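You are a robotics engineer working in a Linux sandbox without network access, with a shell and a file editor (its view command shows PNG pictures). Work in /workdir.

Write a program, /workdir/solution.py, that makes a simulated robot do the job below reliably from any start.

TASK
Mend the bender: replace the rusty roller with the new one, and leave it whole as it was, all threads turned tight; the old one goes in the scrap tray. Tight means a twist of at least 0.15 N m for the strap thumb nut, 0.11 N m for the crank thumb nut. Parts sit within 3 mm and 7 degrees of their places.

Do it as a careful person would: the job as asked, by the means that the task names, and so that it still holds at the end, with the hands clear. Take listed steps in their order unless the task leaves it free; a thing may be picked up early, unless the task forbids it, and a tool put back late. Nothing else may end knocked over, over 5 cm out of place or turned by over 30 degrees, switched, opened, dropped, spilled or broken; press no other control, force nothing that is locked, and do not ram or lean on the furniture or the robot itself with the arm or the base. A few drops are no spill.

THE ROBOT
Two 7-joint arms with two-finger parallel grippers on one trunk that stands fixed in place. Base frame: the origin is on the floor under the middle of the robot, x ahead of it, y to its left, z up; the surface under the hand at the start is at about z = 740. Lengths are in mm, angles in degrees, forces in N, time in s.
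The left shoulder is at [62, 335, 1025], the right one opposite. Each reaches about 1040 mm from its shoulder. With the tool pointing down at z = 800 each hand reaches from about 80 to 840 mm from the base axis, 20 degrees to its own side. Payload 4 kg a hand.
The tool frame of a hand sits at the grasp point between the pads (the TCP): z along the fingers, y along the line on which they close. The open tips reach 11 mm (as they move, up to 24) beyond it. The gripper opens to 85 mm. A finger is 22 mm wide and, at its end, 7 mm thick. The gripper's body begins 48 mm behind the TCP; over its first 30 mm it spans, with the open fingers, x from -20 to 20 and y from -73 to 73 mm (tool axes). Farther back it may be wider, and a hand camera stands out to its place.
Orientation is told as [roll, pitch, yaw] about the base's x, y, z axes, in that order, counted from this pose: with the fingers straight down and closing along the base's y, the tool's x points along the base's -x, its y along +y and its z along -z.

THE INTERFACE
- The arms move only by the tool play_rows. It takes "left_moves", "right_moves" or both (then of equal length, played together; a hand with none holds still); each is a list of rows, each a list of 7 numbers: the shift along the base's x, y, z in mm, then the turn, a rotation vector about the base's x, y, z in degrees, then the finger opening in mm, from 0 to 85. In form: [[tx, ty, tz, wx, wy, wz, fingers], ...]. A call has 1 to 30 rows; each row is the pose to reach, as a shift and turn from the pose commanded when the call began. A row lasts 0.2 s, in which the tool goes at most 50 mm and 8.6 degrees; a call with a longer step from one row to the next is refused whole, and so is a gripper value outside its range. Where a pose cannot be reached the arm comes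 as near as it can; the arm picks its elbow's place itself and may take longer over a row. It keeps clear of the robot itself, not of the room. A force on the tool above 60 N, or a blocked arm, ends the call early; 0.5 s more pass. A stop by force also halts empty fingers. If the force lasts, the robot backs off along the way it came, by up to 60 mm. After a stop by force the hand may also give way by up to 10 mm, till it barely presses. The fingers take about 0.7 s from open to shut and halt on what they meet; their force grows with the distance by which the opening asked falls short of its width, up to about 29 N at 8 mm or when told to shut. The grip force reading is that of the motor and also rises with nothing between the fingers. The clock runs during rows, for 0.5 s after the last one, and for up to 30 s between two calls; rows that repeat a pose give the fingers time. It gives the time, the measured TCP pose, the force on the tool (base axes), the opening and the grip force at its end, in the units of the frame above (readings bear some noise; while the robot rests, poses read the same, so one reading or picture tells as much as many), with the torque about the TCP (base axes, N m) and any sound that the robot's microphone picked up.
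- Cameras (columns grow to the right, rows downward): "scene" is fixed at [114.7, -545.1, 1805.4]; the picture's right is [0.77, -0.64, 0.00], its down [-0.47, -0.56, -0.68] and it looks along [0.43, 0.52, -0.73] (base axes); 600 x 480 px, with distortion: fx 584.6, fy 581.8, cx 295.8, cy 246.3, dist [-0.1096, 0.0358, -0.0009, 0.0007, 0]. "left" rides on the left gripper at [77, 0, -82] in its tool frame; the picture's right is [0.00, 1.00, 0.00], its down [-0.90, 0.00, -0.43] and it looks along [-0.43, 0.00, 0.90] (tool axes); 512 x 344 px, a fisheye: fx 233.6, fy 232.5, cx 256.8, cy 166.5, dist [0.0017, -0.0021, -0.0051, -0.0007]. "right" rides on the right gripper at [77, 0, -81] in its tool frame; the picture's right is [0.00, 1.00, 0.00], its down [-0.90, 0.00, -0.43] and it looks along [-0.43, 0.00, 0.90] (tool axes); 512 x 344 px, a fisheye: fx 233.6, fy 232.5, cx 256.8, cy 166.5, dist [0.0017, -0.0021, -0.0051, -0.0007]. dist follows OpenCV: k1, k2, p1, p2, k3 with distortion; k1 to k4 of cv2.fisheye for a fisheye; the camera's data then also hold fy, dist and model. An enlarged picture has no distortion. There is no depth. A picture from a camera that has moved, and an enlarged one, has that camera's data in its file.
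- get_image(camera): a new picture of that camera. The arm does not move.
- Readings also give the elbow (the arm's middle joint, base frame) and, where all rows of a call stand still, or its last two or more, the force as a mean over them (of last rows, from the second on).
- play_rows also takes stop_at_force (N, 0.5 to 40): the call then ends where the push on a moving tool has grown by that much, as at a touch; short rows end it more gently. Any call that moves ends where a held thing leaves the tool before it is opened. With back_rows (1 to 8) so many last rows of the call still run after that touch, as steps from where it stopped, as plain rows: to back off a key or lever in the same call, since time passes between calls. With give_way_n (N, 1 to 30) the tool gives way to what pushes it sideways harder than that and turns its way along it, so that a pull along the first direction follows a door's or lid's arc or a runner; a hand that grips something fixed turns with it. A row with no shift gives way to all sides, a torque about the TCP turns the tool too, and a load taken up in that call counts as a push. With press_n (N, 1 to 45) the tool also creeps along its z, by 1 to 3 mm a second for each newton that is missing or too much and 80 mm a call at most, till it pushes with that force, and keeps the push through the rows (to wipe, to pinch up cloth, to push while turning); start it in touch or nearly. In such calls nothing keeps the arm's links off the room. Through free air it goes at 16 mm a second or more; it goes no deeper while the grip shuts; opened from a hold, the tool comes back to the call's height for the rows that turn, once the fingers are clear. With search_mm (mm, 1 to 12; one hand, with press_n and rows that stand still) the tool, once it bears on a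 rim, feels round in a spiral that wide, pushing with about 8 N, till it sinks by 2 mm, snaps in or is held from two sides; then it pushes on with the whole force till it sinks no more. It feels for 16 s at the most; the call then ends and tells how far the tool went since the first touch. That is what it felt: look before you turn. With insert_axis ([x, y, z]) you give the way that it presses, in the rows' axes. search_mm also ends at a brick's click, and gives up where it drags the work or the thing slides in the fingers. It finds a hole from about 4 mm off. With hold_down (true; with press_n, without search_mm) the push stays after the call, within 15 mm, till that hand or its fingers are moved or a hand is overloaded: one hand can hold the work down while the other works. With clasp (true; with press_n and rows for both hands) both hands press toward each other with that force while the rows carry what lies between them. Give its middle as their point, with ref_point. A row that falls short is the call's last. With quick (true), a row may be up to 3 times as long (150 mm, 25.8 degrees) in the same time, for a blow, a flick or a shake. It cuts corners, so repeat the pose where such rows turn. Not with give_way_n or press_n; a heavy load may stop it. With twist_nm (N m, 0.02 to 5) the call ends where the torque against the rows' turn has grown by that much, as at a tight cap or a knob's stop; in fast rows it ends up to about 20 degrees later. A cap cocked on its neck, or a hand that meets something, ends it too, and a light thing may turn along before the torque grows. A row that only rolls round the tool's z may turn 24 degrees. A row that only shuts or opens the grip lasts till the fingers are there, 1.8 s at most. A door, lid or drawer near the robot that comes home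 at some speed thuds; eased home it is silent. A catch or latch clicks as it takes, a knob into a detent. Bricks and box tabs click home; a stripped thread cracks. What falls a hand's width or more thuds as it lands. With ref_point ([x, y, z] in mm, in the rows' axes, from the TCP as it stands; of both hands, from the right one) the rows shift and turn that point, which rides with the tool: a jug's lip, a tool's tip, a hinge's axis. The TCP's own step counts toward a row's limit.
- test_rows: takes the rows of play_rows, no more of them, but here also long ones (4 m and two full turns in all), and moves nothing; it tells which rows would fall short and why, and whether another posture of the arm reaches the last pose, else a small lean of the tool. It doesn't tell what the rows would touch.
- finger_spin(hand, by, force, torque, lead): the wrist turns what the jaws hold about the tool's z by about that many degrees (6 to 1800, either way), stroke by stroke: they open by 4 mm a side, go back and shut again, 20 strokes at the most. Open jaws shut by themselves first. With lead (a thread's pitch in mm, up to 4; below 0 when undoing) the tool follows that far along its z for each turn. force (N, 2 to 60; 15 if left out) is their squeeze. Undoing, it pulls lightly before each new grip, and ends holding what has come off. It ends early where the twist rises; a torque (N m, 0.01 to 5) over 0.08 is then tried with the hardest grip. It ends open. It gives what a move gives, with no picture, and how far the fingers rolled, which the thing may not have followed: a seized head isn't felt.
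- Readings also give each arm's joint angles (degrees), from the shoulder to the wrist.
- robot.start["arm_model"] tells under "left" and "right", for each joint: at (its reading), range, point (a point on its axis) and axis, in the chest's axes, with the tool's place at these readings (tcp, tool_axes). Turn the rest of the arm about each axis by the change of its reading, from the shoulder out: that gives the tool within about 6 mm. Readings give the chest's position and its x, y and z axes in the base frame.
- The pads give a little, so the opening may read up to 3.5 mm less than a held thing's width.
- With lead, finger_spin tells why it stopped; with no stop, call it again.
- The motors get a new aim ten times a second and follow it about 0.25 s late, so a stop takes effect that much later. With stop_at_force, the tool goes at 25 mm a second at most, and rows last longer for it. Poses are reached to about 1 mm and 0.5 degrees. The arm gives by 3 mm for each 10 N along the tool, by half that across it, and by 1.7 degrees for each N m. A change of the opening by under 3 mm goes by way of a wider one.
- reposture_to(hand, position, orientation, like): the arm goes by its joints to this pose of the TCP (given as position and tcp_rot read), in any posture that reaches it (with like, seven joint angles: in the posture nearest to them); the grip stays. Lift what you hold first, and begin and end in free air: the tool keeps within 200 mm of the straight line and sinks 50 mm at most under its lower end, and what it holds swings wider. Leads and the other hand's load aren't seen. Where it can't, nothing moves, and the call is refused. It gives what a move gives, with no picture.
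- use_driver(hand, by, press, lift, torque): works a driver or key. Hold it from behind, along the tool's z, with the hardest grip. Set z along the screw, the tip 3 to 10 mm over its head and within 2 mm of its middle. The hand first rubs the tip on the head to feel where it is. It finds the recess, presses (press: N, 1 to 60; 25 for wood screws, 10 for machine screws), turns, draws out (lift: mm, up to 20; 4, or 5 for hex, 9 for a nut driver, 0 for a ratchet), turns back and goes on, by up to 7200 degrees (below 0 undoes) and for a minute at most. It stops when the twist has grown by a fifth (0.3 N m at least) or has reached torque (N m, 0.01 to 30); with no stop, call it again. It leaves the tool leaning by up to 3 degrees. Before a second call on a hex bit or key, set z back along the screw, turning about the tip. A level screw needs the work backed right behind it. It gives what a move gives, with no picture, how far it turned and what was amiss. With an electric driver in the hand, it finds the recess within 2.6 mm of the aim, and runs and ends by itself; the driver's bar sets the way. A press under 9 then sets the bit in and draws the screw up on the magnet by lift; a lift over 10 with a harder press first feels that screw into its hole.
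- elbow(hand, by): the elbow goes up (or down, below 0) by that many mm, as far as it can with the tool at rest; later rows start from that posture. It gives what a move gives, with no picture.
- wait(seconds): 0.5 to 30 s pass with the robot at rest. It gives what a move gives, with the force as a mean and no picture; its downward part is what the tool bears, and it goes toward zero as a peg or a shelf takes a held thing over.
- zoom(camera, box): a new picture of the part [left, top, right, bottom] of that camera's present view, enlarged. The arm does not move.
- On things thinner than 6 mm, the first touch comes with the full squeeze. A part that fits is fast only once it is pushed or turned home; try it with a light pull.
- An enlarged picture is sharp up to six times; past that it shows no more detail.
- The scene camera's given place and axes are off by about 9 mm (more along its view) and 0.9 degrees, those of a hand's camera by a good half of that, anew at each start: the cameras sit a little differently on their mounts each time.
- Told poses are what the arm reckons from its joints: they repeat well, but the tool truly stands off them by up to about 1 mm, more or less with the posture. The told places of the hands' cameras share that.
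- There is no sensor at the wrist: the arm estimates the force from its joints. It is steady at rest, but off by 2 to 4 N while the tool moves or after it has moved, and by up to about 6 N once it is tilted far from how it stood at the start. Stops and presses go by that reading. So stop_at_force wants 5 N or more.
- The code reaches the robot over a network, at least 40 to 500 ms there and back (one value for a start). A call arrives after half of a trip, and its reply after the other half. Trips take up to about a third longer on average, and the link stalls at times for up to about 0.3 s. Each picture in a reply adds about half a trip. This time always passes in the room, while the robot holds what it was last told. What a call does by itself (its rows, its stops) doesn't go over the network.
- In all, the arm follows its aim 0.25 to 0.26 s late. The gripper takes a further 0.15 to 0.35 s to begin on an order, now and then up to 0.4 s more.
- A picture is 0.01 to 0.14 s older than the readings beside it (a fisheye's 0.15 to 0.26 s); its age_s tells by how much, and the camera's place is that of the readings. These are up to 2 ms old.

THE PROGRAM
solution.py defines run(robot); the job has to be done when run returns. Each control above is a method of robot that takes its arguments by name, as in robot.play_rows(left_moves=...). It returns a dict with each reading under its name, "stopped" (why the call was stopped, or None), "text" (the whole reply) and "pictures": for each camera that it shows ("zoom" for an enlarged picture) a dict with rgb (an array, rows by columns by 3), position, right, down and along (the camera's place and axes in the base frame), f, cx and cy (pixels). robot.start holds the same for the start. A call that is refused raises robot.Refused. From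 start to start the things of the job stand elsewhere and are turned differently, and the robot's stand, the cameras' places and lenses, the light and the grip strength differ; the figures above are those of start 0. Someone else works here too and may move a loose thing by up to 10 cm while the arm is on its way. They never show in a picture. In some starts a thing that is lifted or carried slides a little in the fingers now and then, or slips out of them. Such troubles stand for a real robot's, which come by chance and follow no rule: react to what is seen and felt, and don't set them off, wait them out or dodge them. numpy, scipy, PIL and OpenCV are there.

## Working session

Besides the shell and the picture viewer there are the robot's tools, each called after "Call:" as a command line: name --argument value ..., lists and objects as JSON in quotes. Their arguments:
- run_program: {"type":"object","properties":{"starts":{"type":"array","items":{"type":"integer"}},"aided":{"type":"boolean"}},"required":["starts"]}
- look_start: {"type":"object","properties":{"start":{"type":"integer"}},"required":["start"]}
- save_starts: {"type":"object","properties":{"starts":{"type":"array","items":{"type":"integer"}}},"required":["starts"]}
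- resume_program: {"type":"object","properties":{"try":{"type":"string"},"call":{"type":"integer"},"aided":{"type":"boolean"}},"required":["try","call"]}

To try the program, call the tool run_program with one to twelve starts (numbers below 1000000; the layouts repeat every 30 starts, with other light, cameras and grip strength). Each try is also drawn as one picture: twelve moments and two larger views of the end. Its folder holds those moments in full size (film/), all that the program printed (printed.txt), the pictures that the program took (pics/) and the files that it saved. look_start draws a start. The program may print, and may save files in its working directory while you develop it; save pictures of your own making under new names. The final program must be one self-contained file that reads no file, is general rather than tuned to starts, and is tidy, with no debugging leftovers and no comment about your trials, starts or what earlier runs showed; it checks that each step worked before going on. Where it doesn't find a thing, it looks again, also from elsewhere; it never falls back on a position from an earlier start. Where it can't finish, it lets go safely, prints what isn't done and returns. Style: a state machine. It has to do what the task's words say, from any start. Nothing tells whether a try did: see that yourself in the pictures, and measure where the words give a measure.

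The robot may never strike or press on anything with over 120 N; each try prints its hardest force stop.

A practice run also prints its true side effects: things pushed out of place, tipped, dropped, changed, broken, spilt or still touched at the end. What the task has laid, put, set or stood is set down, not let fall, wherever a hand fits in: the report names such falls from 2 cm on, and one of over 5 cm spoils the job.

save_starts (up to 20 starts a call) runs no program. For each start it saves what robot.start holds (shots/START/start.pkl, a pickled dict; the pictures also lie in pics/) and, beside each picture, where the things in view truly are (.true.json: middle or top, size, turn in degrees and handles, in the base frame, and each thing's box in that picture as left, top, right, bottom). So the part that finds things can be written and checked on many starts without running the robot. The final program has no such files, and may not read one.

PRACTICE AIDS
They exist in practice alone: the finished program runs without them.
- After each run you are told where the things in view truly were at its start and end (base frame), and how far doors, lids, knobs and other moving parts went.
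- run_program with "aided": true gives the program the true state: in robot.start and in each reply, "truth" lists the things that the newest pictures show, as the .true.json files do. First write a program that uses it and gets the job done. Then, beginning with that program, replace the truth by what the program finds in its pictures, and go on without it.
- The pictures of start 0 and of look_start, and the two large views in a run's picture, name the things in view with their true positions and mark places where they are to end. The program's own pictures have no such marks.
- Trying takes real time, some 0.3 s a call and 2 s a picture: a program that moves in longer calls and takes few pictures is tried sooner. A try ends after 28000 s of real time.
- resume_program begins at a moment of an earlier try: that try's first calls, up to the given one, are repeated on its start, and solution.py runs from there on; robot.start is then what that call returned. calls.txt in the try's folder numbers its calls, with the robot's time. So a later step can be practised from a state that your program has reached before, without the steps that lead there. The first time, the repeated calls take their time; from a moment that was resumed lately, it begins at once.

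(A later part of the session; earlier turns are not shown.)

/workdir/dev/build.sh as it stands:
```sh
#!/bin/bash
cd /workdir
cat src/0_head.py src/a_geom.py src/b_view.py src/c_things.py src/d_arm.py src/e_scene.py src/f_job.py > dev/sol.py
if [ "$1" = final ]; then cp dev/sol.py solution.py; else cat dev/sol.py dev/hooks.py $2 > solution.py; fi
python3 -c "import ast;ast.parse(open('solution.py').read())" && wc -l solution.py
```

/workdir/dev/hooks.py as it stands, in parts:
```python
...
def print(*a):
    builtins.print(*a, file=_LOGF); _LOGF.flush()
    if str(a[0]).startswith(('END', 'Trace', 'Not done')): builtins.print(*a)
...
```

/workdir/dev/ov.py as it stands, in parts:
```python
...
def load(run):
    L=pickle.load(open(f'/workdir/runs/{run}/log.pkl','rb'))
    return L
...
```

Call:
run_program --starts '[120,121,122,123,124,125,126,129,131,136,139,141]'

```text
start 120: the program ran to its end; ended at 1256 s after 498 calls; force stops 0; side effects: none; picture: runs/039_start120/film.png
truly, at the start (base frame, mm): guide roller middle [564.0, 190.0, 780.0], turned -90.0 degrees; guide roller middle [564.0, 130.0, 780.0], turned -90.0 degrees; new roller middle [698.0, 292.0, 766.0], turned 3.0 degrees; top strap middle [596.0, 160.0, 798.0], turned -90.0 degrees; bender crank middle [566.0, 160.0, 843.0], turned 180.0 degrees; strap thumb nut middle [596.0, 218.0, 809.0], turned -90.0 degrees; strap thumb nut middle [596.0, 102.0, 809.0], turned -90.0 degrees; crank thumb nut middle [596.0, 160.0, 846.0], turned -90.0 degrees; rusty roller middle [596.0, 160.0, 798.0], turned -90.0 degrees; tray top [610.0, -60.0, 744.0], turned -123.0 degrees; scrap tray middle [610.0, -60.0, 755.0], turned -123.0 degrees
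truly, at the end (base frame, mm): guide roller middle [564.0, 190.0, 780.0], turned -90.0 degrees; guide roller middle [564.0, 130.0, 780.0], turned -90.0 degrees; top strap middle [596.0, 160.0, 798.0], turned -90.0 degrees; bender crank middle [567.0, 159.0, 844.0], turned -178.0 degrees; strap thumb nut middle [596.0, 218.0, 809.0], turned -39.0 degrees; strap thumb nut middle [596.0, 102.0, 809.0], turned -15.0 degrees; crank thumb nut middle [596.0, 160.0, 846.0], turned 5.0 degrees; rusty roller middle [610.0, -62.0, 770.0], turned -102.0 degrees; tray top [610.0, -61.0, 744.0], turned -123.0 degrees; leaflet middle [860.0, 287.0, 873.0], turned -95.0 degrees; scrap tray middle [610.0, -61.0, 755.0], turned -123.0 degrees
The bender is mended.

start 121: the program ran to its end; ended at 1378 s after 550 calls; force stops 0; side effects: none; picture: runs/039_start121/film.png
truly, at the start (base frame, mm): guide roller middle [513.0, 140.0, 780.0], turned -90.0 degrees; guide roller middle [513.0, 80.0, 780.0], turned -90.0 degrees; new roller middle [417.0, 27.0, 766.0], turned 1.0 degrees; top strap middle [546.0, 110.0, 798.0], turned -90.0 degrees; bender crank middle [516.0, 110.0, 843.0], turned 180.0 degrees; strap thumb nut middle [546.0, 168.0, 809.0], turned -90.0 degrees; strap thumb nut middle [546.0, 52.0, 809.0], turned -90.0 degrees; crank thumb nut middle [546.0, 110.0, 846.0], turned -90.0 degrees; rusty roller middle [546.0, 110.0, 798.0], turned -90.0 degrees; tray top [598.0, -90.0, 744.0], turned -71.0 degrees; scrap tray middle [598.0, -90.0, 755.0], turned -71.0 degrees; ukulele neck block middle [688.0, -290.0, 766.0], turned -90.0 degrees; bridge plate middle [768.0, -290.0, 751.0], turned -90.0 degrees; bridge plate rest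 middle [768.0, -290.0, 744.0], turned -90.0 degrees; ukulele end block middle [848.0, -290.0, 769.0], turned -90.0 degrees; leaflet middle [859.0, 183.0, 873.0], turned -84.0 degrees
truly, at the end (base frame, mm): guide roller middle [513.0, 140.0, 780.0], turned -90.0 degrees; guide roller middle [513.0, 80.0, 780.0], turned -90.0 degrees; new roller middle [545.0, 110.0, 798.0], turned 5.0 degrees; top strap middle [546.0, 110.0, 798.0], turned -90.0 degrees; bender crank middle [517.0, 110.0, 844.0], turned 180.0 degrees; strap thumb nut middle [546.0, 168.0, 809.0], turned -51.0 degrees; strap thumb nut middle [546.0, 52.0, 809.0], turned -47.0 degrees; crank thumb nut middle [546.0, 110.0, 846.0], turned -19.0 degrees; rusty roller middle [598.0, -91.0, 770.0], turned -106.0 degrees; tray top [598.0, -90.0, 744.0], turned -71.0 degrees; scrap tray middle [598.0, -90.0, 755.0], turned -71.0 degrees; leaflet middle [859.0, 183.0, 873.0], turned -84.0 degrees
Mishap: the fingers missed the right strap thumb nut.
The bender is mended.

start 122: the program ran to its end; ended at 1201 s after 504 calls; force stops 0; side effects: none; picture: runs/039_start122/film.png
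truly, at the start (base frame, mm): guide roller middle [563.0, 140.0, 780.0], turned -90.0 degrees; guide roller middle [563.0, 80.0, 780.0], turned -90.0 degrees; new roller middle [721.0, 333.0, 766.0], turned -163.0 degrees; top strap middle [596.0, 110.0, 798.0], turned -90.0 degrees; bender crank middle [566.0, 110.0, 843.0], turned 180.0 degrees; strap thumb nut middle [596.0, 168.0, 809.0], turned -90.0 degrees; strap thumb nut middle [596.0, 52.0, 809.0], turned -90.0 degrees; crank thumb nut middle [596.0, 110.0, 846.0], turned -90.0 degrees; rusty roller middle [596.0, 110.0, 798.0], turned -90.0 degrees; tray top [634.0, -142.0, 744.0], turned -79.0 degrees; scrap tray middle [634.0, -142.0, 755.0], turned -79.0 degrees; ukulele neck block middle [738.0, -290.0, 766.0], turned -90.0 degrees
truly, at the end (base frame, mm): guide roller middle [563.0, 140.0, 780.0], turned -90.0 degrees; guide roller middle [563.0, 80.0, 780.0], turned -90.0 degrees; new roller middle [596.0, 110.0, 798.0], turned 114.0 degrees; top strap middle [597.0, 111.0, 798.0], turned -90.0 degrees; bender crank middle [566.0, 110.0, 843.0], turned 179.0 degrees; strap thumb nut middle [596.0, 168.0, 809.0], turned -53.0 degrees; strap thumb nut middle [596.0, 52.0, 809.0], turned -47.0 degrees; crank thumb nut middle [596.0, 110.0, 846.0], turned -15.0 degrees; rusty roller middle [635.0, -143.0, 770.0], turned -108.0 degrees; tray top [634.0, -142.0, 744.0], turned -79.0 degrees; leaflet middle [891.0, 80.0, 873.0], turned -86.0 degrees; scrap tray middle [634.0, -142.0, 755.0], turned -79.0 degrees
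Mishap: the right strap thumb nut is not where it was.
The bender is mended.

start 123: the program ran to its end; ended at 1276 s after 547 calls; force stops 0; side effects: none; picture: runs/039_start123/film.png
truly, at the start (base frame, mm): guide roller middle [513.0, 190.0, 780.0], turned -90.0 degrees; guide roller middle [513.0, 130.0, 780.0], turned -90.0 degrees; new roller middle [407.0, 132.0, 766.0], turned 27.0 degrees; top strap middle [546.0, 160.0, 798.0], turned -90.0 degrees; bender crank middle [516.0, 160.0, 843.0], turned 180.0 degrees; strap thumb nut middle [546.0, 218.0, 809.0], turned -90.0 degrees; strap thumb nut middle [546.0, 102.0, 809.0], turned -90.0 degrees; crank thumb nut middle [546.0, 160.0, 846.0], turned -90.0 degrees; rusty roller middle [546.0, 160.0, 798.0], turned -90.0 degrees; tray top [643.0, -79.0, 744.0], turned -93.0 degrees
truly, at the end (base frame, mm): guide roller middle [513.0, 190.0, 780.0], turned -90.0 degrees; guide roller middle [513.0, 130.0, 780.0], turned -90.0 degrees; new roller middle [546.0, 160.0, 798.0], turned 48.0 degrees; top strap middle [547.0, 160.0, 798.0], turned -90.0 degrees; bender crank middle [516.0, 159.0, 844.0], turned -179.0 degrees; strap thumb nut middle [546.0, 218.0, 809.0], turned -53.0 degrees; strap thumb nut middle [546.0, 102.0, 809.0], turned -119.0 degrees; crank thumb nut middle [546.0, 160.0, 846.0], turned -16.0 degrees; rusty roller middle [644.0, -80.0, 770.0], turned -132.0 degrees; tray top [644.0, -79.0, 744.0], turned -93.0 degrees; scrap tray middle [644.0, -79.0, 755.0], turned -93.0 degrees; leaflet middle [876.0, 234.0, 873.0], turned -73.0 degrees
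Mishap: the arm was stopped (stopped in row 7 (left hand): the held thing left the tool; the commanded pose is now the measured one).
Mishap: the arm was stopped (stopped in row 11 (left hand): the held thing left the tool; the commanded pose is now the measured one).
The bender is mended.

start 124: the program ran to its end; ended at 1322 s after 493 calls; force stops 0; side effects: none; picture: runs/039_start124/film.png
truly, at the start (base frame, mm): guide roller middle [513.0, 190.0, 780.0], turned -90.0 degrees; guide roller middle [513.0, 130.0, 780.0], turned -90.0 degrees; new roller middle [621.0, 337.0, 766.0], turned -89.0 degrees; top strap middle [546.0, 160.0, 798.0], turned -90.0 degrees; bender crank middle [516.0, 160.0, 843.0], turned 180.0 degrees; strap thumb nut middle [546.0, 218.0, 809.0], turned -90.0 degrees; strap thumb nut middle [546.0, 102.0, 809.0], turned -90.0 degrees; crank thumb nut middle [546.0, 160.0, 846.0], turned -90.0 degrees; rusty roller middle [546.0, 160.0, 798.0], turned -90.0 degrees; tray top [606.0, -75.0, 744.0], turned -74.0 degrees; scrap tray middle [606.0, -75.0, 755.0], turned -74.0 degrees
truly, at the end (base frame, mm): guide roller middle [513.0, 190.0, 780.0], turned -90.0 degrees; guide roller middle [513.0, 130.0, 780.0], turned -90.0 degrees; new roller middle [546.0, 161.0, 798.0], turned -170.0 degrees; top strap middle [546.0, 160.0, 798.0], turned -90.0 degrees; bender crank middle [516.0, 160.0, 844.0], turned -180.0 degrees; strap thumb nut middle [546.0, 218.0, 809.0], turned -158.0 degrees; strap thumb nut middle [546.0, 102.0, 809.0], turned -40.0 degrees; crank thumb nut middle [546.0, 160.0, 846.0], turned -14.0 degrees; rusty roller middle [607.0, -75.0, 770.0], turned -104.0 degrees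; tray top [606.0, -75.0, 744.0], turned -74.0 degrees; leaflet middle [847.0, 141.0, 873.0], turned -92.0 degrees; scrap tray middle [606.0, -75.0, 755.0], turned -74.0 degrees
The bender is mended.

start 125: the program ran to its end; ended at 1252 s after 508 calls; force stops 0; side effects: none; picture: runs/039_start125/film.png
truly, at the start (base frame, mm): guide roller middle [464.0, 140.0, 780.0], turned -90.0 degrees; guide roller middle [464.0, 80.0, 780.0], turned -90.0 degrees; new roller middle [570.0, 209.0, 766.0], turned -7.0 degrees; top strap middle [496.0, 110.0, 798.0], turned -90.0 degrees; bender crank middle [466.0, 110.0, 843.0], turned 180.0 degrees; strap thumb nut middle [496.0, 168.0, 809.0], turned -90.0 degrees; strap thumb nut middle [496.0, 52.0, 809.0], turned -90.0 degrees; crank thumb nut middle [496.0, 110.0, 846.0], turned -90.0 degrees; rusty roller middle [496.0, 110.0, 798.0], turned -90.0 degrees; tray top [623.0, -56.0, 744.0], turned -115.0 degrees; scrap tray middle [623.0, -56.0, 755.0], turned -115.0 degrees; ukulele neck block middle [638.0, -290.0, 766.0], turned -90.0 degrees
truly, at the end (base frame, mm): guide roller middle [464.0, 140.0, 780.0], turned -90.0 degrees; guide roller middle [464.0, 80.0, 780.0], turned -90.0 degrees; new roller middle [496.0, 110.0, 798.0], turned -80.0 degrees; top strap middle [496.0, 109.0, 798.0], turned -90.0 degrees; bender crank middle [466.0, 110.0, 844.0], turned 179.0 degrees; strap thumb nut middle [496.0, 168.0, 809.0], turned -36.0 degrees; strap thumb nut middle [496.0, 52.0, 809.0], turned -10.0 degrees; crank thumb nut middle [496.0, 110.0, 846.0], turned -2.0 degrees; rusty roller middle [623.0, -57.0, 770.0], turned -126.0 degrees; tray top [623.0, -56.0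, 744.0], turned -115.0 degrees; scrap tray middle [623.0, -56.0, 755.0], turned -115.0 degrees
The bender is mended.

start 126: the program ran to its end; ended at 1423 s after 523 calls; force stops 0; side effects: none; picture: runs/039_start126/film.png
truly, at the start (base frame, mm): guide roller middle [564.0, 140.0, 780.0], turned -90.0 degrees; guide roller middle [564.0, 80.0, 780.0], turned -90.0 degrees; new roller middle [642.0, 265.0, 766.0], turned 95.0 degrees; top strap middle [596.0, 110.0, 798.0], turned -90.0 degrees; bender crank middle [566.0, 110.0, 843.0], turned 180.0 degrees; strap thumb nut middle [596.0, 168.0, 809.0], turned -90.0 degrees; strap thumb nut middle [596.0, 52.0, 809.0], turned -90.0 degrees; crank thumb nut middle [596.0, 110.0, 846.0], turned -90.0 degrees; rusty roller middle [596.0, 110.0, 798.0], turned -90.0 degrees; tray top [654.0, -130.0, 744.0], turned -107.0 degrees; scrap tray middle [654.0, -130.0, 755.0], turned -107.0 degrees; leaflet middle [841.0, 227.0, 873.0], turned -101.0 degrees; ukulele neck block middle [738.0, -290.0, 766.0], turned -90.0 degrees
truly, at the end (base frame, mm): guide roller middle [564.0, 140.0, 780.0], turned -90.0 degrees; guide roller middle [564.0, 80.0, 780.0], turned -90.0 degrees; new roller middle [596.0, 110.0, 798.0], turned 27.0 degrees; top strap middle [596.0, 111.0, 798.0], turned -90.0 degrees; bender crank middle [566.0, 111.0, 843.0], turned 178.0 degrees; strap thumb nut middle [596.0, 168.0, 809.0], turned -24.0 degrees; strap thumb nut middle [596.0, 52.0, 809.0], turned -29.0 degrees; crank thumb nut middle [596.0, 110.0, 846.0], turned -117.0 degrees; rusty roller middle [655.0, -130.0, 770.0], turned -105.0 degrees; tray top [654.0, -130.0, 744.0], turned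 -107.0 degrees; leaflet middle [841.0, 227.0, 873.0], turned -101.0 degrees; scrap tray middle [654.0, -130.0, 755.0], turned -107.0 degrees
Mishap: the arm was stopped (stopped in row 9 (left hand): the held thing left the tool; the commanded pose is now the measured one).
The bender is mended.

start 129: the program ran to its end; ended at 1370 s after 527 calls; force stops 0; side effects: none; picture: runs/039_start129/film.png
truly, at the start (base frame, mm): guide roller middle [414.0, 190.0, 780.0], turned -90.0 degrees; guide roller middle [414.0, 130.0, 780.0], turned -90.0 degrees; new roller middle [302.0, 299.0, 766.0], turned 144.0 degrees; top strap middle [446.0, 160.0, 798.0], turned -90.0 degrees; bender crank middle [416.0, 160.0, 843.0], turned 180.0 degrees; strap thumb nut middle [446.0, 218.0, 809.0], turned -90.0 degrees; strap thumb nut middle [446.0, 102.0, 809.0], turned -90.0 degrees; crank thumb nut middle [446.0, 160.0, 846.0], turned -90.0 degrees; rusty roller middle [446.0, 160.0, 798.0], turned -90.0 degrees; tray top [480.0, -50.0, 744.0], turned -83.0 degrees; leaflet middle [719.0, 269.0, 873.0], turned -94.0 degrees; scrap tray middle [480.0, -50.0, 755.0], turned -83.0 degrees
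truly, at the end (base frame, mm): guide roller middle [414.0, 190.0, 780.0], turned -90.0 degrees; guide roller middle [414.0, 130.0, 780.0], turned -90.0 degrees; new roller middle [446.0, 160.0, 798.0], turned 150.0 degrees; top strap middle [446.0, 161.0, 798.0], turned -90.0 degrees; bender crank middle [416.0, 161.0, 843.0], turned 178.0 degrees; strap thumb nut middle [446.0, 218.0, 809.0], turned -44.0 degrees; strap thumb nut middle [446.0, 102.0, 809.0], turned -38.0 degrees; crank thumb nut middle [446.0, 160.0, 846.0], turned -12.0 degrees; rusty roller middle [481.0, -50.0, 770.0], turned -145.0 degrees; tray top [480.0, -50.0, 744.0], turned -83.0 degrees; leaflet middle [719.0, 269.0, 873.0], turned -94.0 degrees; scrap tray middle [480.0, -50.0, 755.0], turned -83.0 degrees
Mishap: the rusty roller slipped out of the fingers.
The bender is mended.

start 131: the program ran to its end; ended at 1470 s after 524 calls; force stops 0; side effects: none; picture: runs/039_start131/film.png
truly, at the start (base frame, mm): guide roller middle [614.0, 140.0, 780.0], turned -90.0 degrees; guide roller middle [614.0, 80.0, 780.0], turned -90.0 degrees; new roller middle [797.0, 86.0, 766.0], turned -113.0 degrees; top strap middle [646.0, 110.0, 798.0], turned -90.0 degrees; bender crank middle [616.0, 110.0, 843.0], turned 180.0 degrees; strap thumb nut middle [646.0, 168.0, 809.0], turned -90.0 degrees; strap thumb nut middle [646.0, 52.0, 809.0], turned -90.0 degrees; crank thumb nut middle [646.0, 110.0, 846.0], turned -90.0 degrees; rusty roller middle [646.0, 110.0, 798.0], turned -90.0 degrees; tray top [725.0, -78.0, 744.0], turned -88.0 degrees
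truly, at the end (base frame, mm): guide roller middle [614.0, 140.0, 780.0], turned -90.0 degrees; guide roller middle [614.0, 80.0, 780.0], turned -90.0 degrees; new roller middle [646.0, 110.0, 798.0], turned -120.0 degrees; top strap middle [646.0, 110.0, 798.0], turned -89.0 degrees; bender crank middle [616.0, 110.0, 844.0], turned 179.0 degrees; strap thumb nut middle [646.0, 168.0, 809.0], turned -127.0 degrees; strap thumb nut middle [646.0, 52.0, 809.0], turned -40.0 degrees; crank thumb nut middle [646.0, 110.0, 846.0], turned -24.0 degrees; rusty roller middle [712.0, -71.0, 770.0], turned -99.0 degrees; tray top [725.0, -78.0, 744.0], turned -88.0 degrees; scrap tray middle [725.0, -78.0, 755.0], turned -88.0 degrees
Mishap: the right strap thumb nut is not where it was.
The bender is mended.

start 136: the program ran to its end; ended at 1355 s after 547 calls; force stops 0; side effects: none; picture: runs/039_start136/film.png
truly, at the start (base frame, mm): guide roller middle [513.0, 140.0, 780.0], turned -90.0 degrees; guide roller middle [513.0, 80.0, 780.0], turned -90.0 degrees; new roller middle [587.0, 284.0, 766.0], turned 79.0 degrees; top strap middle [546.0, 110.0, 798.0], turned -90.0 degrees; bender crank middle [516.0, 110.0, 843.0], turned 180.0 degrees; strap thumb nut middle [546.0, 168.0, 809.0], turned -90.0 degrees; strap thumb nut middle [546.0, 52.0, 809.0], turned -90.0 degrees; crank thumb nut middle [546.0, 110.0, 846.0], turned -90.0 degrees; rusty roller middle [546.0, 110.0, 798.0], turned -90.0 degrees; tray top [615.0, -52.0, 744.0], turned -68.0 degrees; scrap tray middle [615.0, -52.0, 755.0], turned -68.0 degrees; ukulele neck block middle [688.0, -290.0, 766.0], turned -90.0 degrees
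truly, at the end (base frame, mm): guide roller middle [513.0, 140.0, 780.0], turned -90.0 degrees; guide roller middle [513.0, 80.0, 780.0], turned -90.0 degrees; new roller middle [546.0, 110.0, 798.0], turned 54.0 degrees; top strap middle [546.0, 110.0, 798.0], turned -90.0 degrees; bender crank middle [516.0, 110.0, 844.0], turned -179.0 degrees; strap thumb nut middle [546.0, 168.0, 809.0], turned -55.0 degrees; strap thumb nut middle [546.0, 52.0, 809.0], turned -148.0 degrees; crank thumb nut middle [546.0, 110.0, 846.0], turned -6.0 degrees; rusty roller middle [617.0, -52.0, 770.0], turned -133.0 degrees; tray top [615.0, -52.0, 744.0], turned -68.0 degrees; scrap tray middle [615.0, -52.0, 755.0], turned -68.0 degrees; leaflet middle [854.0, 128.0, 873.0], turned -87.0 degrees
Mishap: the right strap thumb nut is not where it was.
Mishap: the arm fell short.
The bender is mended.

start 139: the program ran to its end; ended at 1278 s after 513 calls; force stops 0; side effects: none; picture: runs/039_start139/film.png
truly, at the start (base frame, mm): guide roller middle [463.0, 190.0, 780.0], turned -90.0 degrees; guide roller middle [463.0, 130.0, 780.0], turned -90.0 degrees; new roller middle [494.0, 7.0, 766.0], turned -59.0 degrees; top strap middle [496.0, 160.0, 798.0], turned -90.0 degrees; bender crank middle [466.0, 160.0, 843.0], turned 180.0 degrees; strap thumb nut middle [496.0, 218.0, 809.0], turned -90.0 degrees; strap thumb nut middle [496.0, 102.0, 809.0], turned -90.0 degrees; crank thumb nut middle [496.0, 160.0, 846.0], turned -90.0 degrees; rusty roller middle [496.0, 160.0, 798.0], turned -90.0 degrees; tray top [609.0, -42.0, 744.0], turned -78.0 degrees; scrap tray middle [609.0, -42.0, 755.0], turned -78.0 degrees; ukulele neck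 block middle [638.0, -240.0, 766.0], turned -90.0 degrees; bridge plate middle [718.0, -240.0, 751.0], turned -90.0 degrees; bridge plate rest middle [718.0, -240.0, 744.0], turned -90.0 degrees
truly, at the end (base frame, mm): guide roller middle [463.0, 190.0, 780.0], turned -90.0 degrees; guide roller middle [463.0, 130.0, 780.0], turned -90.0 degrees; new roller middle [496.0, 160.0, 798.0], turned -46.0 degrees; top strap middle [495.0, 161.0, 798.0], turned -90.0 degrees; bender crank middle [467.0, 159.0, 844.0], turned -178.0 degrees; strap thumb nut middle [496.0, 218.0, 809.0], turned -23.0 degrees; strap thumb nut middle [496.0, 102.0, 809.0], turned 7.0 degrees; crank thumb nut middle [496.0, 160.0, 846.0], turned 42.0 degrees; rusty roller middle [611.0, -41.0, 770.0], turned -19.0 degrees; tray top [609.0, -42.0, 744.0], turned -78.0 degrees; scrap tray middle [609.0, -42.0, 755.0], turned -78.0 degrees
Mishap: the right strap thumb nut is not where it was.
The bender is mended.

start 141: the program ran to its end; ended at 1375 s after 509 calls; force stops 0; side effects: none; picture: runs/039_start141/film.png
truly, at the start (base frame, mm): guide roller middle [613.0, 190.0, 780.0], turned -90.0 degrees; guide roller middle [613.0, 130.0, 780.0], turned -90.0 degrees; new roller middle [563.0, 350.0, 766.0], turned 165.0 degrees; top strap middle [646.0, 160.0, 798.0], turned -90.0 degrees; bender crank middle [616.0, 160.0, 843.0], turned 180.0 degrees; strap thumb nut middle [646.0, 218.0, 809.0], turned -90.0 degrees; strap thumb nut middle [646.0, 102.0, 809.0], turned -90.0 degrees; crank thumb nut middle [646.0, 160.0, 846.0], turned -90.0 degrees; rusty roller middle [646.0, 160.0, 798.0], turned -90.0 degrees; tray top [662.0, -26.0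, 744.0], turned -96.0 degrees; scrap tray middle [662.0, -26.0, 755.0], turned -96.0 degrees
truly, at the end (base frame, mm): guide roller middle [613.0, 190.0, 780.0], turned -90.0 degrees; guide roller middle [613.0, 130.0, 780.0], turned -90.0 degrees; top strap middle [646.0, 160.0, 798.0], turned -90.0 degrees; bender crank middle [616.0, 161.0, 844.0], turned 178.0 degrees; strap thumb nut middle [646.0, 218.0, 809.0], turned -134.0 degrees; strap thumb nut middle [646.0, 102.0, 809.0], turned -72.0 degrees; crank thumb nut middle [646.0, 160.0, 846.0], turned -18.0 degrees; rusty roller middle [662.0, -27.0, 770.0], turned -100.0 degrees; tray top [663.0, -26.0, 744.0], turned -96.0 degrees; scrap tray middle [663.0, -26.0, 755.0], turned -96.0 degrees; leaflet middle [922.0, 293.0, 873.0], turned -85.0 degrees
Mishap: the crank slipped out of the fingers.
The bender is mended.
```

```bash
cd /workdir && cp solution.py dev/final_v6.py && cat runs/039_start136/printed.txt && awk '$4!="play_rows"' runs/039_start136/calls.txt | awk '{printf "%s:%s:%s ",$1,int($2),substr($4,1,4)}' | fold -w 200; echo; ls runs/039_start120/pics | grep png | tr '\n' ' '; echo; ls runs/039_start141/pics | grep png | tr '\n' ' '
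```

```text
Mishap: the right strap thumb nut is not where it was.
Mishap: the arm fell short.
The bender is mended.
3:15:repo 5:16:get_ 7:26:zoom 9:29:zoom 12:36:zoom 14:38:zoom 16:45:zoom 18:48:repo 20:49:get_ 22:52:repo 24:53:get_ 26:59:zoom 28:63:zoom 30:70:repo 32:71:get_ 34:75:zoom 36:80:zoom 71:222:repo 73:22
4:get_ 75:227:zoom 77:229:zoom 90:252:repo 92:254:get_ 126:385:repo 128:387:get_ 162:518:repo 164:520:get_ 166:523:zoom 168:528:zoom 182:556:repo 184:558:get_ 186:561:zoom 188:564:zoom 196:578:zoom 19
8:581:zoom 204:589:zoom 206:591:zoom 208:595:repo 210:597:get_ 212:601:zoom 214:604:zoom 222:615:zoom 231:629:zoom 233:633:repo 235:634:get_ 237:639:zoom 239:642:zoom 248:657:zoom 257:673:zoom 259:676
:repo 261:677:get_ 263:681:zoom 265:684:zoom 270:695:repo 272:697:get_ 274:703:zoom 276:708:zoom 278:720:zoom 280:723:zoom 288:736:zoom 307:777:repo 309:779:get_ 311:782:zoom 313:787:zoom 376:938:zoom
 379:945:zoom 382:952:repo 384:953:get_ 386:957:zoom 388:960:zoom 397:975:zoom 444:1122:zoom 446:1126:repo 448:1127:get_ 450:1131:zoom 452:1134:zoom 460:1146:zoom 469:1158:zoom 471:1161:repo 473:1162:
get_ 475:1166:zoom 477:1169:zoom 486:1183:zoom 530:1326:zoom 532:1331:zoom 535:1339:repo 537:1341:get_ 539:1344:zoom 541:1347:zoom 543:1349:zoom 545:1353:repo 547:1354:get_ 
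000_left.png 000_right.png 000_scene.png 007_left.png 010_zoom.png 012_zoom.png 016_zoom.png 018_zoom.png 021_zoom.png 025_left.png 030_left.png 033_zoom.png 035_zoom.png 040_left.png 043_zoom.png 045_zoom.png 095_left.png 097_zoom.png 099_zoom.png 116_left.png 159_left.png 200_left.png 202_zoom.png 204_zoom.png 220_left.png 222_zoom.png 224_zoom.png 233_zoom.png 235_zoom.png 241_zoom.png 243_zoom.png 247_left.png 249_zoom.png 252_zoom.png 260_zoom.png 269_zoom.png 273_left.png 276_zoom.png 278_zoom.png 286_zoom.png 295_zoom.png 300_left.png 302_zoom.png 304_zoom.png 313_zoom.png 364_zoom.png 366_zoom.png 371_left.png 373_zoom.png 375_zoom.png 385_zoom.png 443_zoom.png 446_zoom.png 451_left.png 453_zoom.png 455_zoom.png 463_zoom.png 472_zoom.png 476_left.png 478_zoom.png 481_zoom.png 490_zoom.png 536_zoom.png 540_left.png 542_zoom.png 544_zoom.png 546_zoom.png 550_left.png 
000_left.png 000_right.png 000_scene.png 007_left.png 010_zoom.png 012_zoom.png 016_zoom.png 018_zoom.png 021_zoom.png 025_left.png 030_left.png 033_zoom.png 035_zoom.png 041_left.png 044_zoom.png 046_zoom.png 098_left.png 100_zoom.png 102_zoom.png 122_left.png 124_zoom.png 126_zoom.png 170_left.png 211_left.png 213_zoom.png 215_zoom.png 231_left.png 233_zoom.png 235_zoom.png 244_zoom.png 246_zoom.png 252_zoom.png 254_zoom.png 258_left.png 260_zoom.png 262_zoom.png 271_zoom.png 280_zoom.png 284_left.png 286_zoom.png 288_zoom.png 297_zoom.png 306_zoom.png 310_left.png 313_zoom.png 315_zoom.png 323_zoom.png 376_zoom.png 380_left.png 383_zoom.png 385_zoom.png 393_zoom.png 443_zoom.png 446_zoom.png 451_left.png 453_zoom.png 455_zoom.png 463_zoom.png 473_zoom.png 476_zoom.png 481_left.png 483_zoom.png 485_zoom.png 494_zoom.png 545_zoom.png 549_zoom.png 554_left.png 556_zoom.png 558_zoom.png 560_zoom.png 564_left.png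 
```

```bash
cd /workdir && python3 - <<'EOF'
import cv2, numpy as np
ims=[cv2.resize(cv2.imread(f'runs/039_start{s}/pics/{n}.png'),(400,400)) for s,n in ((120,'269_zoom'),(120,'542_zoom'),(141,'280_zoom'),(141,'556_zoom'))]
cv2.imwrite('dev/a.png',np.hstack(ims))
EOF
dev/build.sh
```

```text
1798 solution.py
```

View /workdir/dev/a.png

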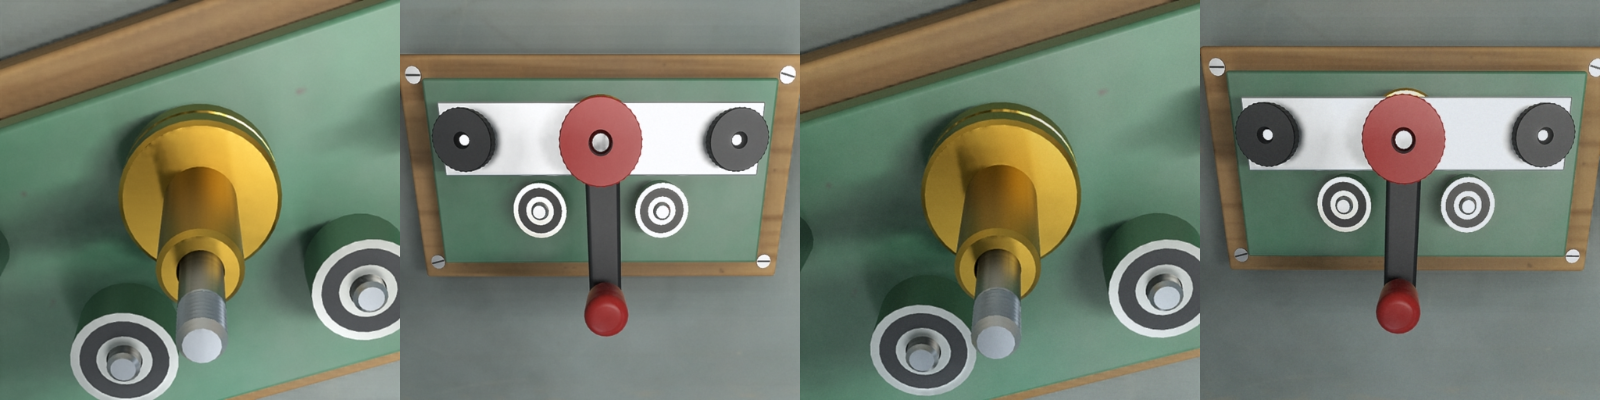

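Call:
run_program --starts '[136,121]'

```text
start 136: the program ran to its end; ended at 1331 s after 521 calls; force stops 0; side effects: none; picture: runs/040_start136/film.png
truly, at the start (base frame, mm): guide roller middle [513.0, 140.0, 780.0], turned -90.0 degrees; guide roller middle [513.0, 80.0, 780.0], turned -90.0 degrees; new roller middle [587.0, 284.0, 766.0], turned 79.0 degrees; top strap middle [546.0, 110.0, 798.0], turned -90.0 degrees; bender crank middle [516.0, 110.0, 843.0], turned 180.0 degrees; strap thumb nut middle [546.0, 168.0, 809.0], turned -90.0 degrees; strap thumb nut middle [546.0, 52.0, 809.0], turned -90.0 degrees; crank thumb nut middle [546.0, 110.0, 846.0], turned -90.0 degrees; rusty roller middle [546.0, 110.0, 798.0], turned -90.0 degrees; tray top [615.0, -52.0, 744.0], turned -68.0 degrees; scrap tray middle [615.0, -52.0, 755.0], turned -68.0 degrees; ukulele neck block middle [688.0, -290.0, 766.0], turned -90.0 degrees
truly, at the end (base frame, mm): guide roller middle [513.0, 140.0, 780.0], turned -90.0 degrees; guide roller middle [513.0, 80.0, 780.0], turned -90.0 degrees; new roller middle [546.0, 110.0, 798.0], turned 8.0 degrees; top strap middle [545.0, 109.0, 798.0], turned -90.0 degrees; bender crank middle [516.0, 110.0, 844.0], turned -179.0 degrees; strap thumb nut middle [546.0, 168.0, 809.0], turned -53.0 degrees; strap thumb nut middle [546.0, 52.0, 809.0], turned -4.0 degrees; crank thumb nut middle [546.0, 110.0, 846.0], turned -3.0 degrees; rusty roller middle [618.0, -52.0, 770.0], turned -133.0 degrees; tray top [615.0, -52.0, 744.0], turned -68.0 degrees; scrap tray middle [615.0, -52.0, 755.0], turned -68.0 degrees; leaflet middle [854.0, 128.0, 873.0], turned -87.0 degrees
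END t 1329.9 calls 521 mishaps 1 elbow (399.2, 'c84') leant 0 cpu 54

start 121: the program ran to its end; ended at 1297 s after 503 calls; force stops 0; side effects: none; picture: runs/040_start121/film.png
truly, at the start (base frame, mm): guide roller middle [513.0, 140.0, 780.0], turned -90.0 degrees; guide roller middle [513.0, 80.0, 780.0], turned -90.0 degrees; new roller middle [417.0, 27.0, 766.0], turned 1.0 degrees; top strap middle [546.0, 110.0, 798.0], turned -90.0 degrees; bender crank middle [516.0, 110.0, 843.0], turned 180.0 degrees; strap thumb nut middle [546.0, 168.0, 809.0], turned -90.0 degrees; strap thumb nut middle [546.0, 52.0, 809.0], turned -90.0 degrees; crank thumb nut middle [546.0, 110.0, 846.0], turned -90.0 degrees; rusty roller middle [546.0, 110.0, 798.0], turned -90.0 degrees; tray top [598.0, -90.0, 744.0], turned -71.0 degrees; scrap tray middle [598.0, -90.0, 755.0], turned -71.0 degrees; ukulele neck block middle [688.0, -290.0, 766.0], turned -90.0 degrees; bridge plate middle [768.0, -290.0, 751.0], turned -90.0 degrees; bridge plate rest middle [768.0, -290.0, 744.0], turned -90.0 degrees; ukulele end block middle [848.0, -290.0, 769.0], turned -90.0 degrees; leaflet middle [859.0, 183.0, 873.0], turned -84.0 degrees
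truly, at the end (base frame, mm): guide roller middle [513.0, 140.0, 780.0], turned -90.0 degrees; guide roller middle [513.0, 80.0, 780.0], turned -90.0 degrees; new roller middle [545.0, 110.0, 798.0], turned 5.0 degrees; top strap middle [546.0, 110.0, 798.0], turned -91.0 degrees; bender crank middle [517.0, 109.0, 844.0], turned -179.0 degrees; strap thumb nut middle [546.0, 168.0, 809.0], turned -39.0 degrees; strap thumb nut middle [546.0, 52.0, 809.0], turned -41.0 degrees; crank thumb nut middle [546.0, 110.0, 846.0], turned -2.0 degrees; rusty roller middle [599.0, -91.0, 770.0], turned -106.0 degrees; tray top [599.0, -91.0, 744.0], turned -71.0 degrees; scrap tray middle [599.0, -91.0, 755.0], turned -71.0 degrees; leaflet middle [859.0, 183.0, 873.0], turned -84.0 degrees
END t 1296.9 calls 503 mishaps 0 elbow (404.2, 'c88') leant 0 cpu 42
```

```bash
cd /workdir && cp dev/final_v6.py solution.py && awk '$4!="play_rows"' runs/039_start121/calls.txt | awk '{printf "%s:%s:%s ",$1,int($2),substr($4,1,4)}' | fold -w 200; echo; echo; sed -n 372,384p runs/039_start136/calls.txt | tr '\n' ';'; echo; ls runs/039_start136/pics | grep png | tr '\n' ' '; echo;  ls runs/039_start121/pics | grep png | tr '\n' ' '; echo; cat runs/040_start136/log.txt | sed -n 66,100p | cut -c1-130
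```

```text
3:16:repo 5:17:get_ 7:27:zoom 9:29:zoom 12:36:zoom 14:39:zoom 16:45:zoom 18:49:repo 20:50:get_ 22:52:repo 24:54:get_ 26:60:zoom 28:64:zoom 30:71:repo 32:72:get_ 34:76:zoom 36:80:zoom 71:224:repo 73:22
6:get_ 75:229:zoom 77:232:zoom 90:254:repo 92:256:get_ 126:391:repo 128:393:get_ 162:526:repo 164:528:get_ 166:531:zoom 168:536:zoom 181:560:repo 183:562:get_ 185:565:zoom 187:568:zoom 195:582:zoom 19
7:585:zoom 203:594:zoom 205:596:zoom 207:600:repo 209:602:get_ 211:606:zoom 213:609:zoom 221:621:zoom 230:634:zoom 232:638:repo 234:639:get_ 236:643:zoom 238:646:zoom 246:658:zoom 256:675:zoom 258:679
:repo 260:680:get_ 262:684:zoom 264:687:zoom 274:704:repo 276:706:get_ 278:712:zoom 280:717:zoom 282:729:zoom 284:732:zoom 293:747:zoom 337:889:zoom 340:896:zoom 343:904:repo 345:905:get_ 347:910:zoom
 349:913:zoom 358:929:zoom 404:1074:zoom 407:1081:zoom 410:1089:repo 412:1090:get_ 414:1094:zoom 416:1097:zoom 424:1109:zoom 433:1121:zoom 436:1127:zoom 439:1135:repo 441:1136:get_ 443:1141:zoom 445:1
144:zoom 454:1159:zoom 498:1300:zoom 500:1305:zoom 503:1313:repo 505:1314:get_ 507:1317:zoom 536:1359:zoom 538:1363:repo 540:1364:get_ 542:1366:zoom 544:1370:zoom 546:1372:zoom 548:1376:repo 550:1377:
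get_ 

372 930.9 s play_rows;373 932.2 s play_rows;374 937.0 s play_rows;375 938.3 s play_rows;376 938.6 s zoom;377 940.0 s play_rows;378 944.8 s play_rows;379 945.1 s zoom;380 950.1 s play_rows;381 951.4 s play_rows;382 952.4 s reposture_to;383 953.4 s play_rows;384 953.7 s get_image;
000_left.png 000_right.png 000_scene.png 007_left.png 010_zoom.png 012_zoom.png 016_zoom.png 018_zoom.png 021_zoom.png 025_left.png 030_left.png 033_zoom.png 035_zoom.png 040_left.png 043_zoom.png 045_zoom.png 095_left.png 097_zoom.png 099_zoom.png 116_left.png 159_left.png 200_left.png 202_zoom.png 205_zoom.png 222_left.png 224_zoom.png 226_zoom.png 234_zoom.png 236_zoom.png 243_zoom.png 245_zoom.png 249_left.png 251_zoom.png 253_zoom.png 261_zoom.png 271_zoom.png 275_left.png 277_zoom.png 279_zoom.png 289_zoom.png 298_zoom.png 302_left.png 304_zoom.png 306_zoom.png 314_left.png 316_zoom.png 318_zoom.png 320_zoom.png 323_zoom.png 331_zoom.png 353_left.png 355_zoom.png 357_zoom.png 423_zoom.png 426_zoom.png 432_left.png 434_zoom.png 436_zoom.png 445_zoom.png 495_zoom.png 499_left.png 501_zoom.png 503_zoom.png 511_zoom.png 520_zoom.png 524_left.png 526_zoom.png 528_zoom.png 538_zoom.png 584_zoom.png 586_zoom.png 591_left.png 593_zoom.png 595_zoom.png 597_zoom.png 601_left.png 
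000_left.png 000_right.png 000_scene.png 007_left.png 010_zoom.png 012_zoom.png 016_zoom.png 018_zoom.png 021_zoom.png 025_left.png 030_left.png 033_zoom.png 035_zoom.png 040_left.png 043_zoom.png 045_zoom.png 095_left.png 098_zoom.png 100_zoom.png 116_left.png 160_left.png 201_left.png 203_zoom.png 205_zoom.png 221_left.png 223_zoom.png 225_zoom.png 234_zoom.png 236_zoom.png 242_zoom.png 244_zoom.png 249_left.png 251_zoom.png 253_zoom.png 261_zoom.png 271_zoom.png 275_left.png 277_zoom.png 279_zoom.png 287_zoom.png 298_zoom.png 302_left.png 304_zoom.png 306_zoom.png 319_left.png 321_zoom.png 323_zoom.png 325_zoom.png 327_zoom.png 337_zoom.png 384_zoom.png 387_zoom.png 392_left.png 394_zoom.png 396_zoom.png 406_zoom.png 454_zoom.png 458_zoom.png 463_left.png 465_zoom.png 467_zoom.png 475_zoom.png 484_zoom.png 487_zoom.png 492_left.png 495_zoom.png 497_zoom.png 506_zoom.png 552_zoom.png 554_zoom.png 559_left.png 561_zoom.png 591_zoom.png 595_left.png 597_zoom.png 599_zoom.png 601_zoom.png 605_left.png 
650s c245 put_on top strap
    hand#36 top strap ok True slid [0.0,0.4,0.0,-0.0,-0.0,-0.2] yaw -90 
    push True off [-0.1,-0.3,0.1] F [0.1, 2.8, 0.1]
667s c254 check_seat top strap
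    see#37 top strap met 0.96 at [546.6,108.8,793.9] yaw 89.9 tilt 0 
672s c257 survey top strap
677s c261 take right strap thumb nut
    see#39 right strap thumb nut met 0.98 at [440.4,-26.0,740.0] yaw -178.5 tilt 0 
    see#40 right strap thumb nut met 0.15 at [445.2,-20.0,740.0] yaw -178.5 tilt 0 
Mishap: the right strap thumb nut is not where it was.
685s c265 get_clear right strap thumb nut
693s c268 survey right strap thumb nut
    search right strap thumb nut
    make#41 x1 right strap thumb nut met 0.73 at [369.0,13.3,755.0] tilt 180 
    make#43 x2 right strap thumb nut met 0.94 at [371.3,14.3,740.0] tilt 0 
709s c276 take right strap thumb nut
    see#44 right strap thumb nut met 0.99 at [371.3,14.0,740.0] yaw 0.0 tilt 0 
    see#45 right strap thumb nut met 0.92 at [371.5,14.3,740.0] yaw 0.0 tilt 0 
732s c285 lift right strap thumb nut
734s c286 put_on right strap thumb nut
    hand#46 right strap thumb nut ok True slid [1.0,0.2,-5.3,-0.0,2.5,0.0] yaw -30 
    push True off [0.5,-0.0,-0.3] F [0.3, 1.5, -0.6]
747s c294 start_thread right strap thumb nut
    pull False rise/F 0.0 -10.1
758s c299 tighten right strap thumb nut
    twist 0.40 left 0.00
885s c339 check_seat right strap thumb nut
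    see#47 right strap thumb nut met 0.91 at [548.0,50.9,805.5] yaw -0.1 tilt 0 
    see#48 right strap thumb nut met 0.95 at [546.8,51.7,801.6] yaw -0.1 tilt 0 
897s c345 survey right strap thumb nut
906s c350 take left strap thumb nut
    see#50 left strap thumb nut met 0.98 at [425.0,95.1,740.0] yaw 146.7 tilt 0 
    see#51 left strap thumb nut met 0.97 at [425.5,95.5,740.0] yaw 146.7 tilt 0 
919s c359 lift left strap thumb nut
921s c360 put_on left strap thumb nut
```

```bash
cd /workdir && sed -n 288,308p runs/039_start136/calls.txt | tr '\n' ';'; python3 - <<'EOF'
import cv2, numpy as np, json
ims=[]
for n in ('302_left','306_zoom','319_left','327_zoom'):
    im=cv2.imread(f'runs/039_start121/pics/{n}.png'); h,w=im.shape[:2]
    ims.append(cv2.resize(im,(int(w*344/h),344)))
    j=json.load(open(f'runs/039_start121/pics/{n}.json')); print(n,j.get('position'))
cv2.imwrite('dev/a.png',np.hstack(ims))
EOF
cat > dev/x9.py <<'EOF'
def run(robot):
    builtins.print(robot.start['text'][:1500])
EOF
dev/build.sh dev dev/x9.py
```

```text
288 736.5 s zoom;289 738.0 s play_rows;290 738.9 s play_rows;291 739.9 s play_rows;292 740.8 s play_rows;293 742.4 s play_rows;294 743.5 s play_rows;295 748.3 s play_rows;296 751.1 s play_rows;297 752.0 s play_rows;298 753.0 s play_rows;299 754.8 s play_rows;300 756.3 s play_rows;301 761.0 s play_rows;302 764.2 s play_rows;303 765.5 s play_rows;304 769.1 s play_rows;305 773.8 s play_rows;306 775.8 s play_rows;307 777.5 s reposture_to;308 779.3 s play_rows;302_left [558.6, 117.1, 1161.1]
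306_zoom [491.9, 71.7, 884.7]
319_left [558.4, 116.9, 1160.9]
327_zoom [468.5, 180.9, 884.4]
1800 solution.py
```

View /workdir/dev/a.png

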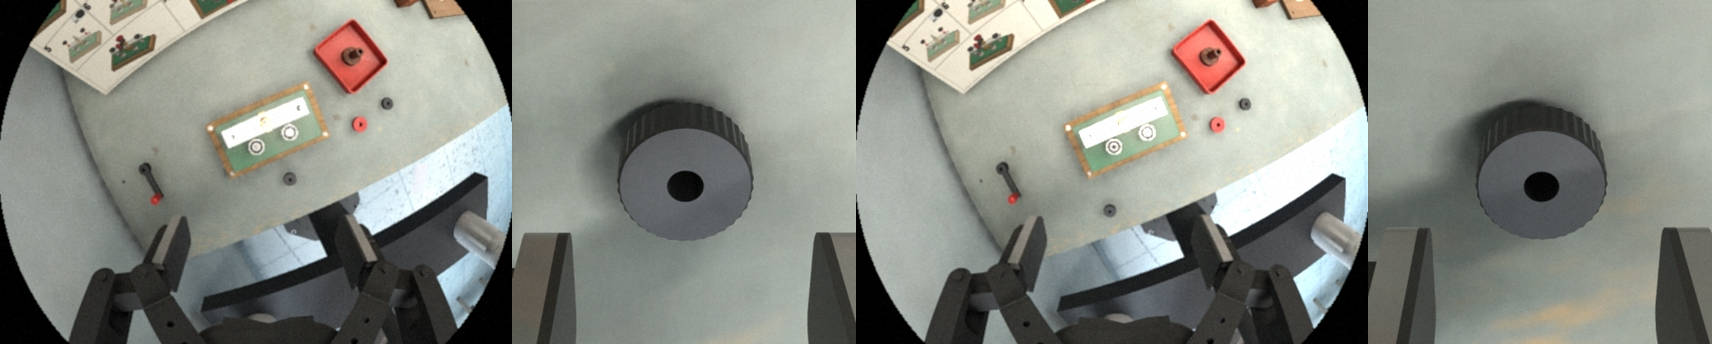

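Call:
resume_program --try "039_start136" --call 302

```text
start 136: the program ran to its end; ended at 764 s after 0 calls; force stops 0; side effects: none; picture: runs/041_start136/film.png
truly, at the start (base frame, mm): guide roller middle [513.0, 140.0, 780.0], turned -90.0 degrees; guide roller middle [513.0, 80.0, 780.0], turned -90.0 degrees; new roller middle [587.0, 284.0, 766.0], turned 79.0 degrees; top strap middle [546.0, 110.0, 798.0], turned -90.0 degrees; bender crank middle [516.0, 110.0, 843.0], turned 180.0 degrees; strap thumb nut middle [546.0, 168.0, 809.0], turned -90.0 degrees; strap thumb nut middle [546.0, 52.0, 809.0], turned -90.0 degrees; crank thumb nut middle [546.0, 110.0, 846.0], turned -90.0 degrees; rusty roller middle [546.0, 110.0, 798.0], turned -90.0 degrees; tray top [615.0, -52.0, 744.0], turned -68.0 degrees; scrap tray middle [615.0, -52.0, 755.0], turned -68.0 degrees; ukulele neck block middle [688.0, -290.0, 766.0], turned -90.0 degrees
truly, at the end (base frame, mm): guide roller middle [513.0, 140.0, 780.0], turned -90.0 degrees; guide roller middle [513.0, 80.0, 780.0], turned -90.0 degrees; new roller middle [546.0, 110.0, 798.0], turned 54.0 degrees; top strap middle [546.0, 110.0, 798.0], turned -90.0 degrees; bender crank middle [515.0, 365.0, 759.0], turned -180.0 degrees; strap thumb nut middle [426.0, 95.0, 747.0], turned 167.0 degrees; strap thumb nut middle [546.0, 52.0, 815.0], turned 24.0 degrees; crank thumb nut middle [486.0, 290.0, 747.0], turned -162.0 degrees; rusty roller middle [617.0, -52.0, 770.0], turned -133.0 degrees; tray top [615.0, -52.0, 744.0], turned -68.0 degrees; scrap tray middle [615.0, -52.0, 755.0], turned -68.0 degrees; leaflet middle [854.0, 128.0, 873.0], turned -87.0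 degrees; ukulele neck block middle [688.0, -290.0, 766.0], turned -90.0 degrees; bridge plate middle [768.0, -290.0, 751.0], turned -90.0 degrees; bridge plate rest middle [768.0, -290.0, 744.0], turned -90.0 degrees
t: 764.2
left_position: [547.6, 50.8, 864.0]
left_tcp_rot: [0.0, 0.1, -30.6]
left_ft_force: [-0.3, 1.4, -0.4]
left_torque: [-0.19, -0.04, -0.14]
left_grip_width: 37.2
left_grip_force: 0.0
left_joint angles: [45.1, 45.5, 29.0, 77.2, -22.7, 63.2, -162.6]
left_elbow: [276.7, 119.9, 1318.0]
right_position: [259.6, -600.6, 1099.5]
right_tcp_rot: [-0.1, 0.2, -100.8]
right_ft_force: [0.2, 1.2, -2.0]
right_torque: [-0.15, -0.07, -0.1]
right_grip_width: 85.2
right_grip_force: 0.0
right_joint angles: [-46.5, 3.2, 7.9, 93.4, -0.5, 83.6, 133.7]
right_elbow: [73.1, -350.9, 1444.9]
left joints allow a turn about the tool's z of: [360.0, -30.0]
chest position: [0.0, 0.1, 1024.9]
chest axes: [[1.0, 0.0, 0.0], [0.0, 1.0, 0.0], [0.0, 0.0, 1.0]]
```

Call:
resume_program --try "039_start136" --call 299

```text
start 136: the program ran to its end; ended at 755 s after 0 calls; force stops 0; side effects: none; picture: runs/042_start136/film.png
truly, at the start (base frame, mm): guide roller middle [513.0, 140.0, 780.0], turned -90.0 degrees; guide roller middle [513.0, 80.0, 780.0], turned -90.0 degrees; new roller middle [587.0, 284.0, 766.0], turned 79.0 degrees; top strap middle [546.0, 110.0, 798.0], turned -90.0 degrees; bender crank middle [516.0, 110.0, 843.0], turned 180.0 degrees; strap thumb nut middle [546.0, 168.0, 809.0], turned -90.0 degrees; strap thumb nut middle [546.0, 52.0, 809.0], turned -90.0 degrees; crank thumb nut middle [546.0, 110.0, 846.0], turned -90.0 degrees; rusty roller middle [546.0, 110.0, 798.0], turned -90.0 degrees; tray top [615.0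, -52.0, 744.0], turned -68.0 degrees; scrap tray middle [615.0, -52.0, 755.0], turned -68.0 degrees; ukulele neck block middle [688.0, -290.0, 766.0], turned -90.0 degrees
truly, at the end (base frame, mm): guide roller middle [513.0, 140.0, 780.0], turned -90.0 degrees; guide roller middle [513.0, 80.0, 780.0], turned -90.0 degrees; new roller middle [546.0, 110.0, 798.0], turned 54.0 degrees; top strap middle [546.0, 110.0, 798.0], turned -90.0 degrees; bender crank middle [515.0, 365.0, 759.0], turned -180.0 degrees; strap thumb nut middle [426.0, 95.0, 747.0], turned 167.0 degrees; strap thumb nut middle [546.0, 52.0, 815.0], turned 24.0 degrees; crank thumb nut middle [486.0, 290.0, 747.0], turned -162.0 degrees; rusty roller middle [617.0, -52.0, 770.0], turned -133.0 degrees; tray top [615.0, -52.0, 744.0], turned -68.0 degrees; scrap tray middle [615.0, -52.0, 755.0], turned -68.0 degrees; leaflet middle [854.0, 128.0, 873.0], turned -87.0 degrees; ukulele neck block middle [688.0, -290.0, 766.0], turned -90.0 degrees; bridge plate middle [768.0, -290.0, 751.0], turned -90.0 degrees; bridge plate rest middle [768.0, -290.0, 744.0], turned -90.0 degrees
t: 754.8
left_position: [547.0, 51.9, 834.6]
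left_tcp_rot: [0.0, -0.2, 89.8]
left_ft_force: [0.0, 2.2, -2.2]
left_mean force: [-0.01, 2.12, -1.92]
left_torque: [-0.22, -0.04, -0.07]
left_grip_width: 37.2
left_grip_force: 0.0
left_joint angles: [13.0, 50.1, -32.1, 77.5, 28.1, 60.4, 40.5]
left_elbow: [373.9, 263.8, 1296.8]
right_position: [259.7, -600.4, 1099.7]
right_tcp_rot: [-0.1, 0.2, -100.8]
right_ft_force: [-0.1, 1.2, -0.2]
right_mean force: [0.18, 1.34, -0.08]
right_torque: [-0.23, -0.1, -0.13]
right_grip_width: 85.2
right_grip_force: 0.1
right_joint angles: [-46.5, 3.2, 7.9, 93.4, -0.5, 83.6, 133.7]
right_elbow: [72.9, -351.0, 1445.0]
left joints allow a turn about the tool's z of: [150.0, -270.0]
chest position: [0.0, 0.1, 1024.9]
chest axes: [[1.0, 0.0, 0.0], [0.0, 1.0, 0.0], [0.0, 0.0, 1.0]]
```

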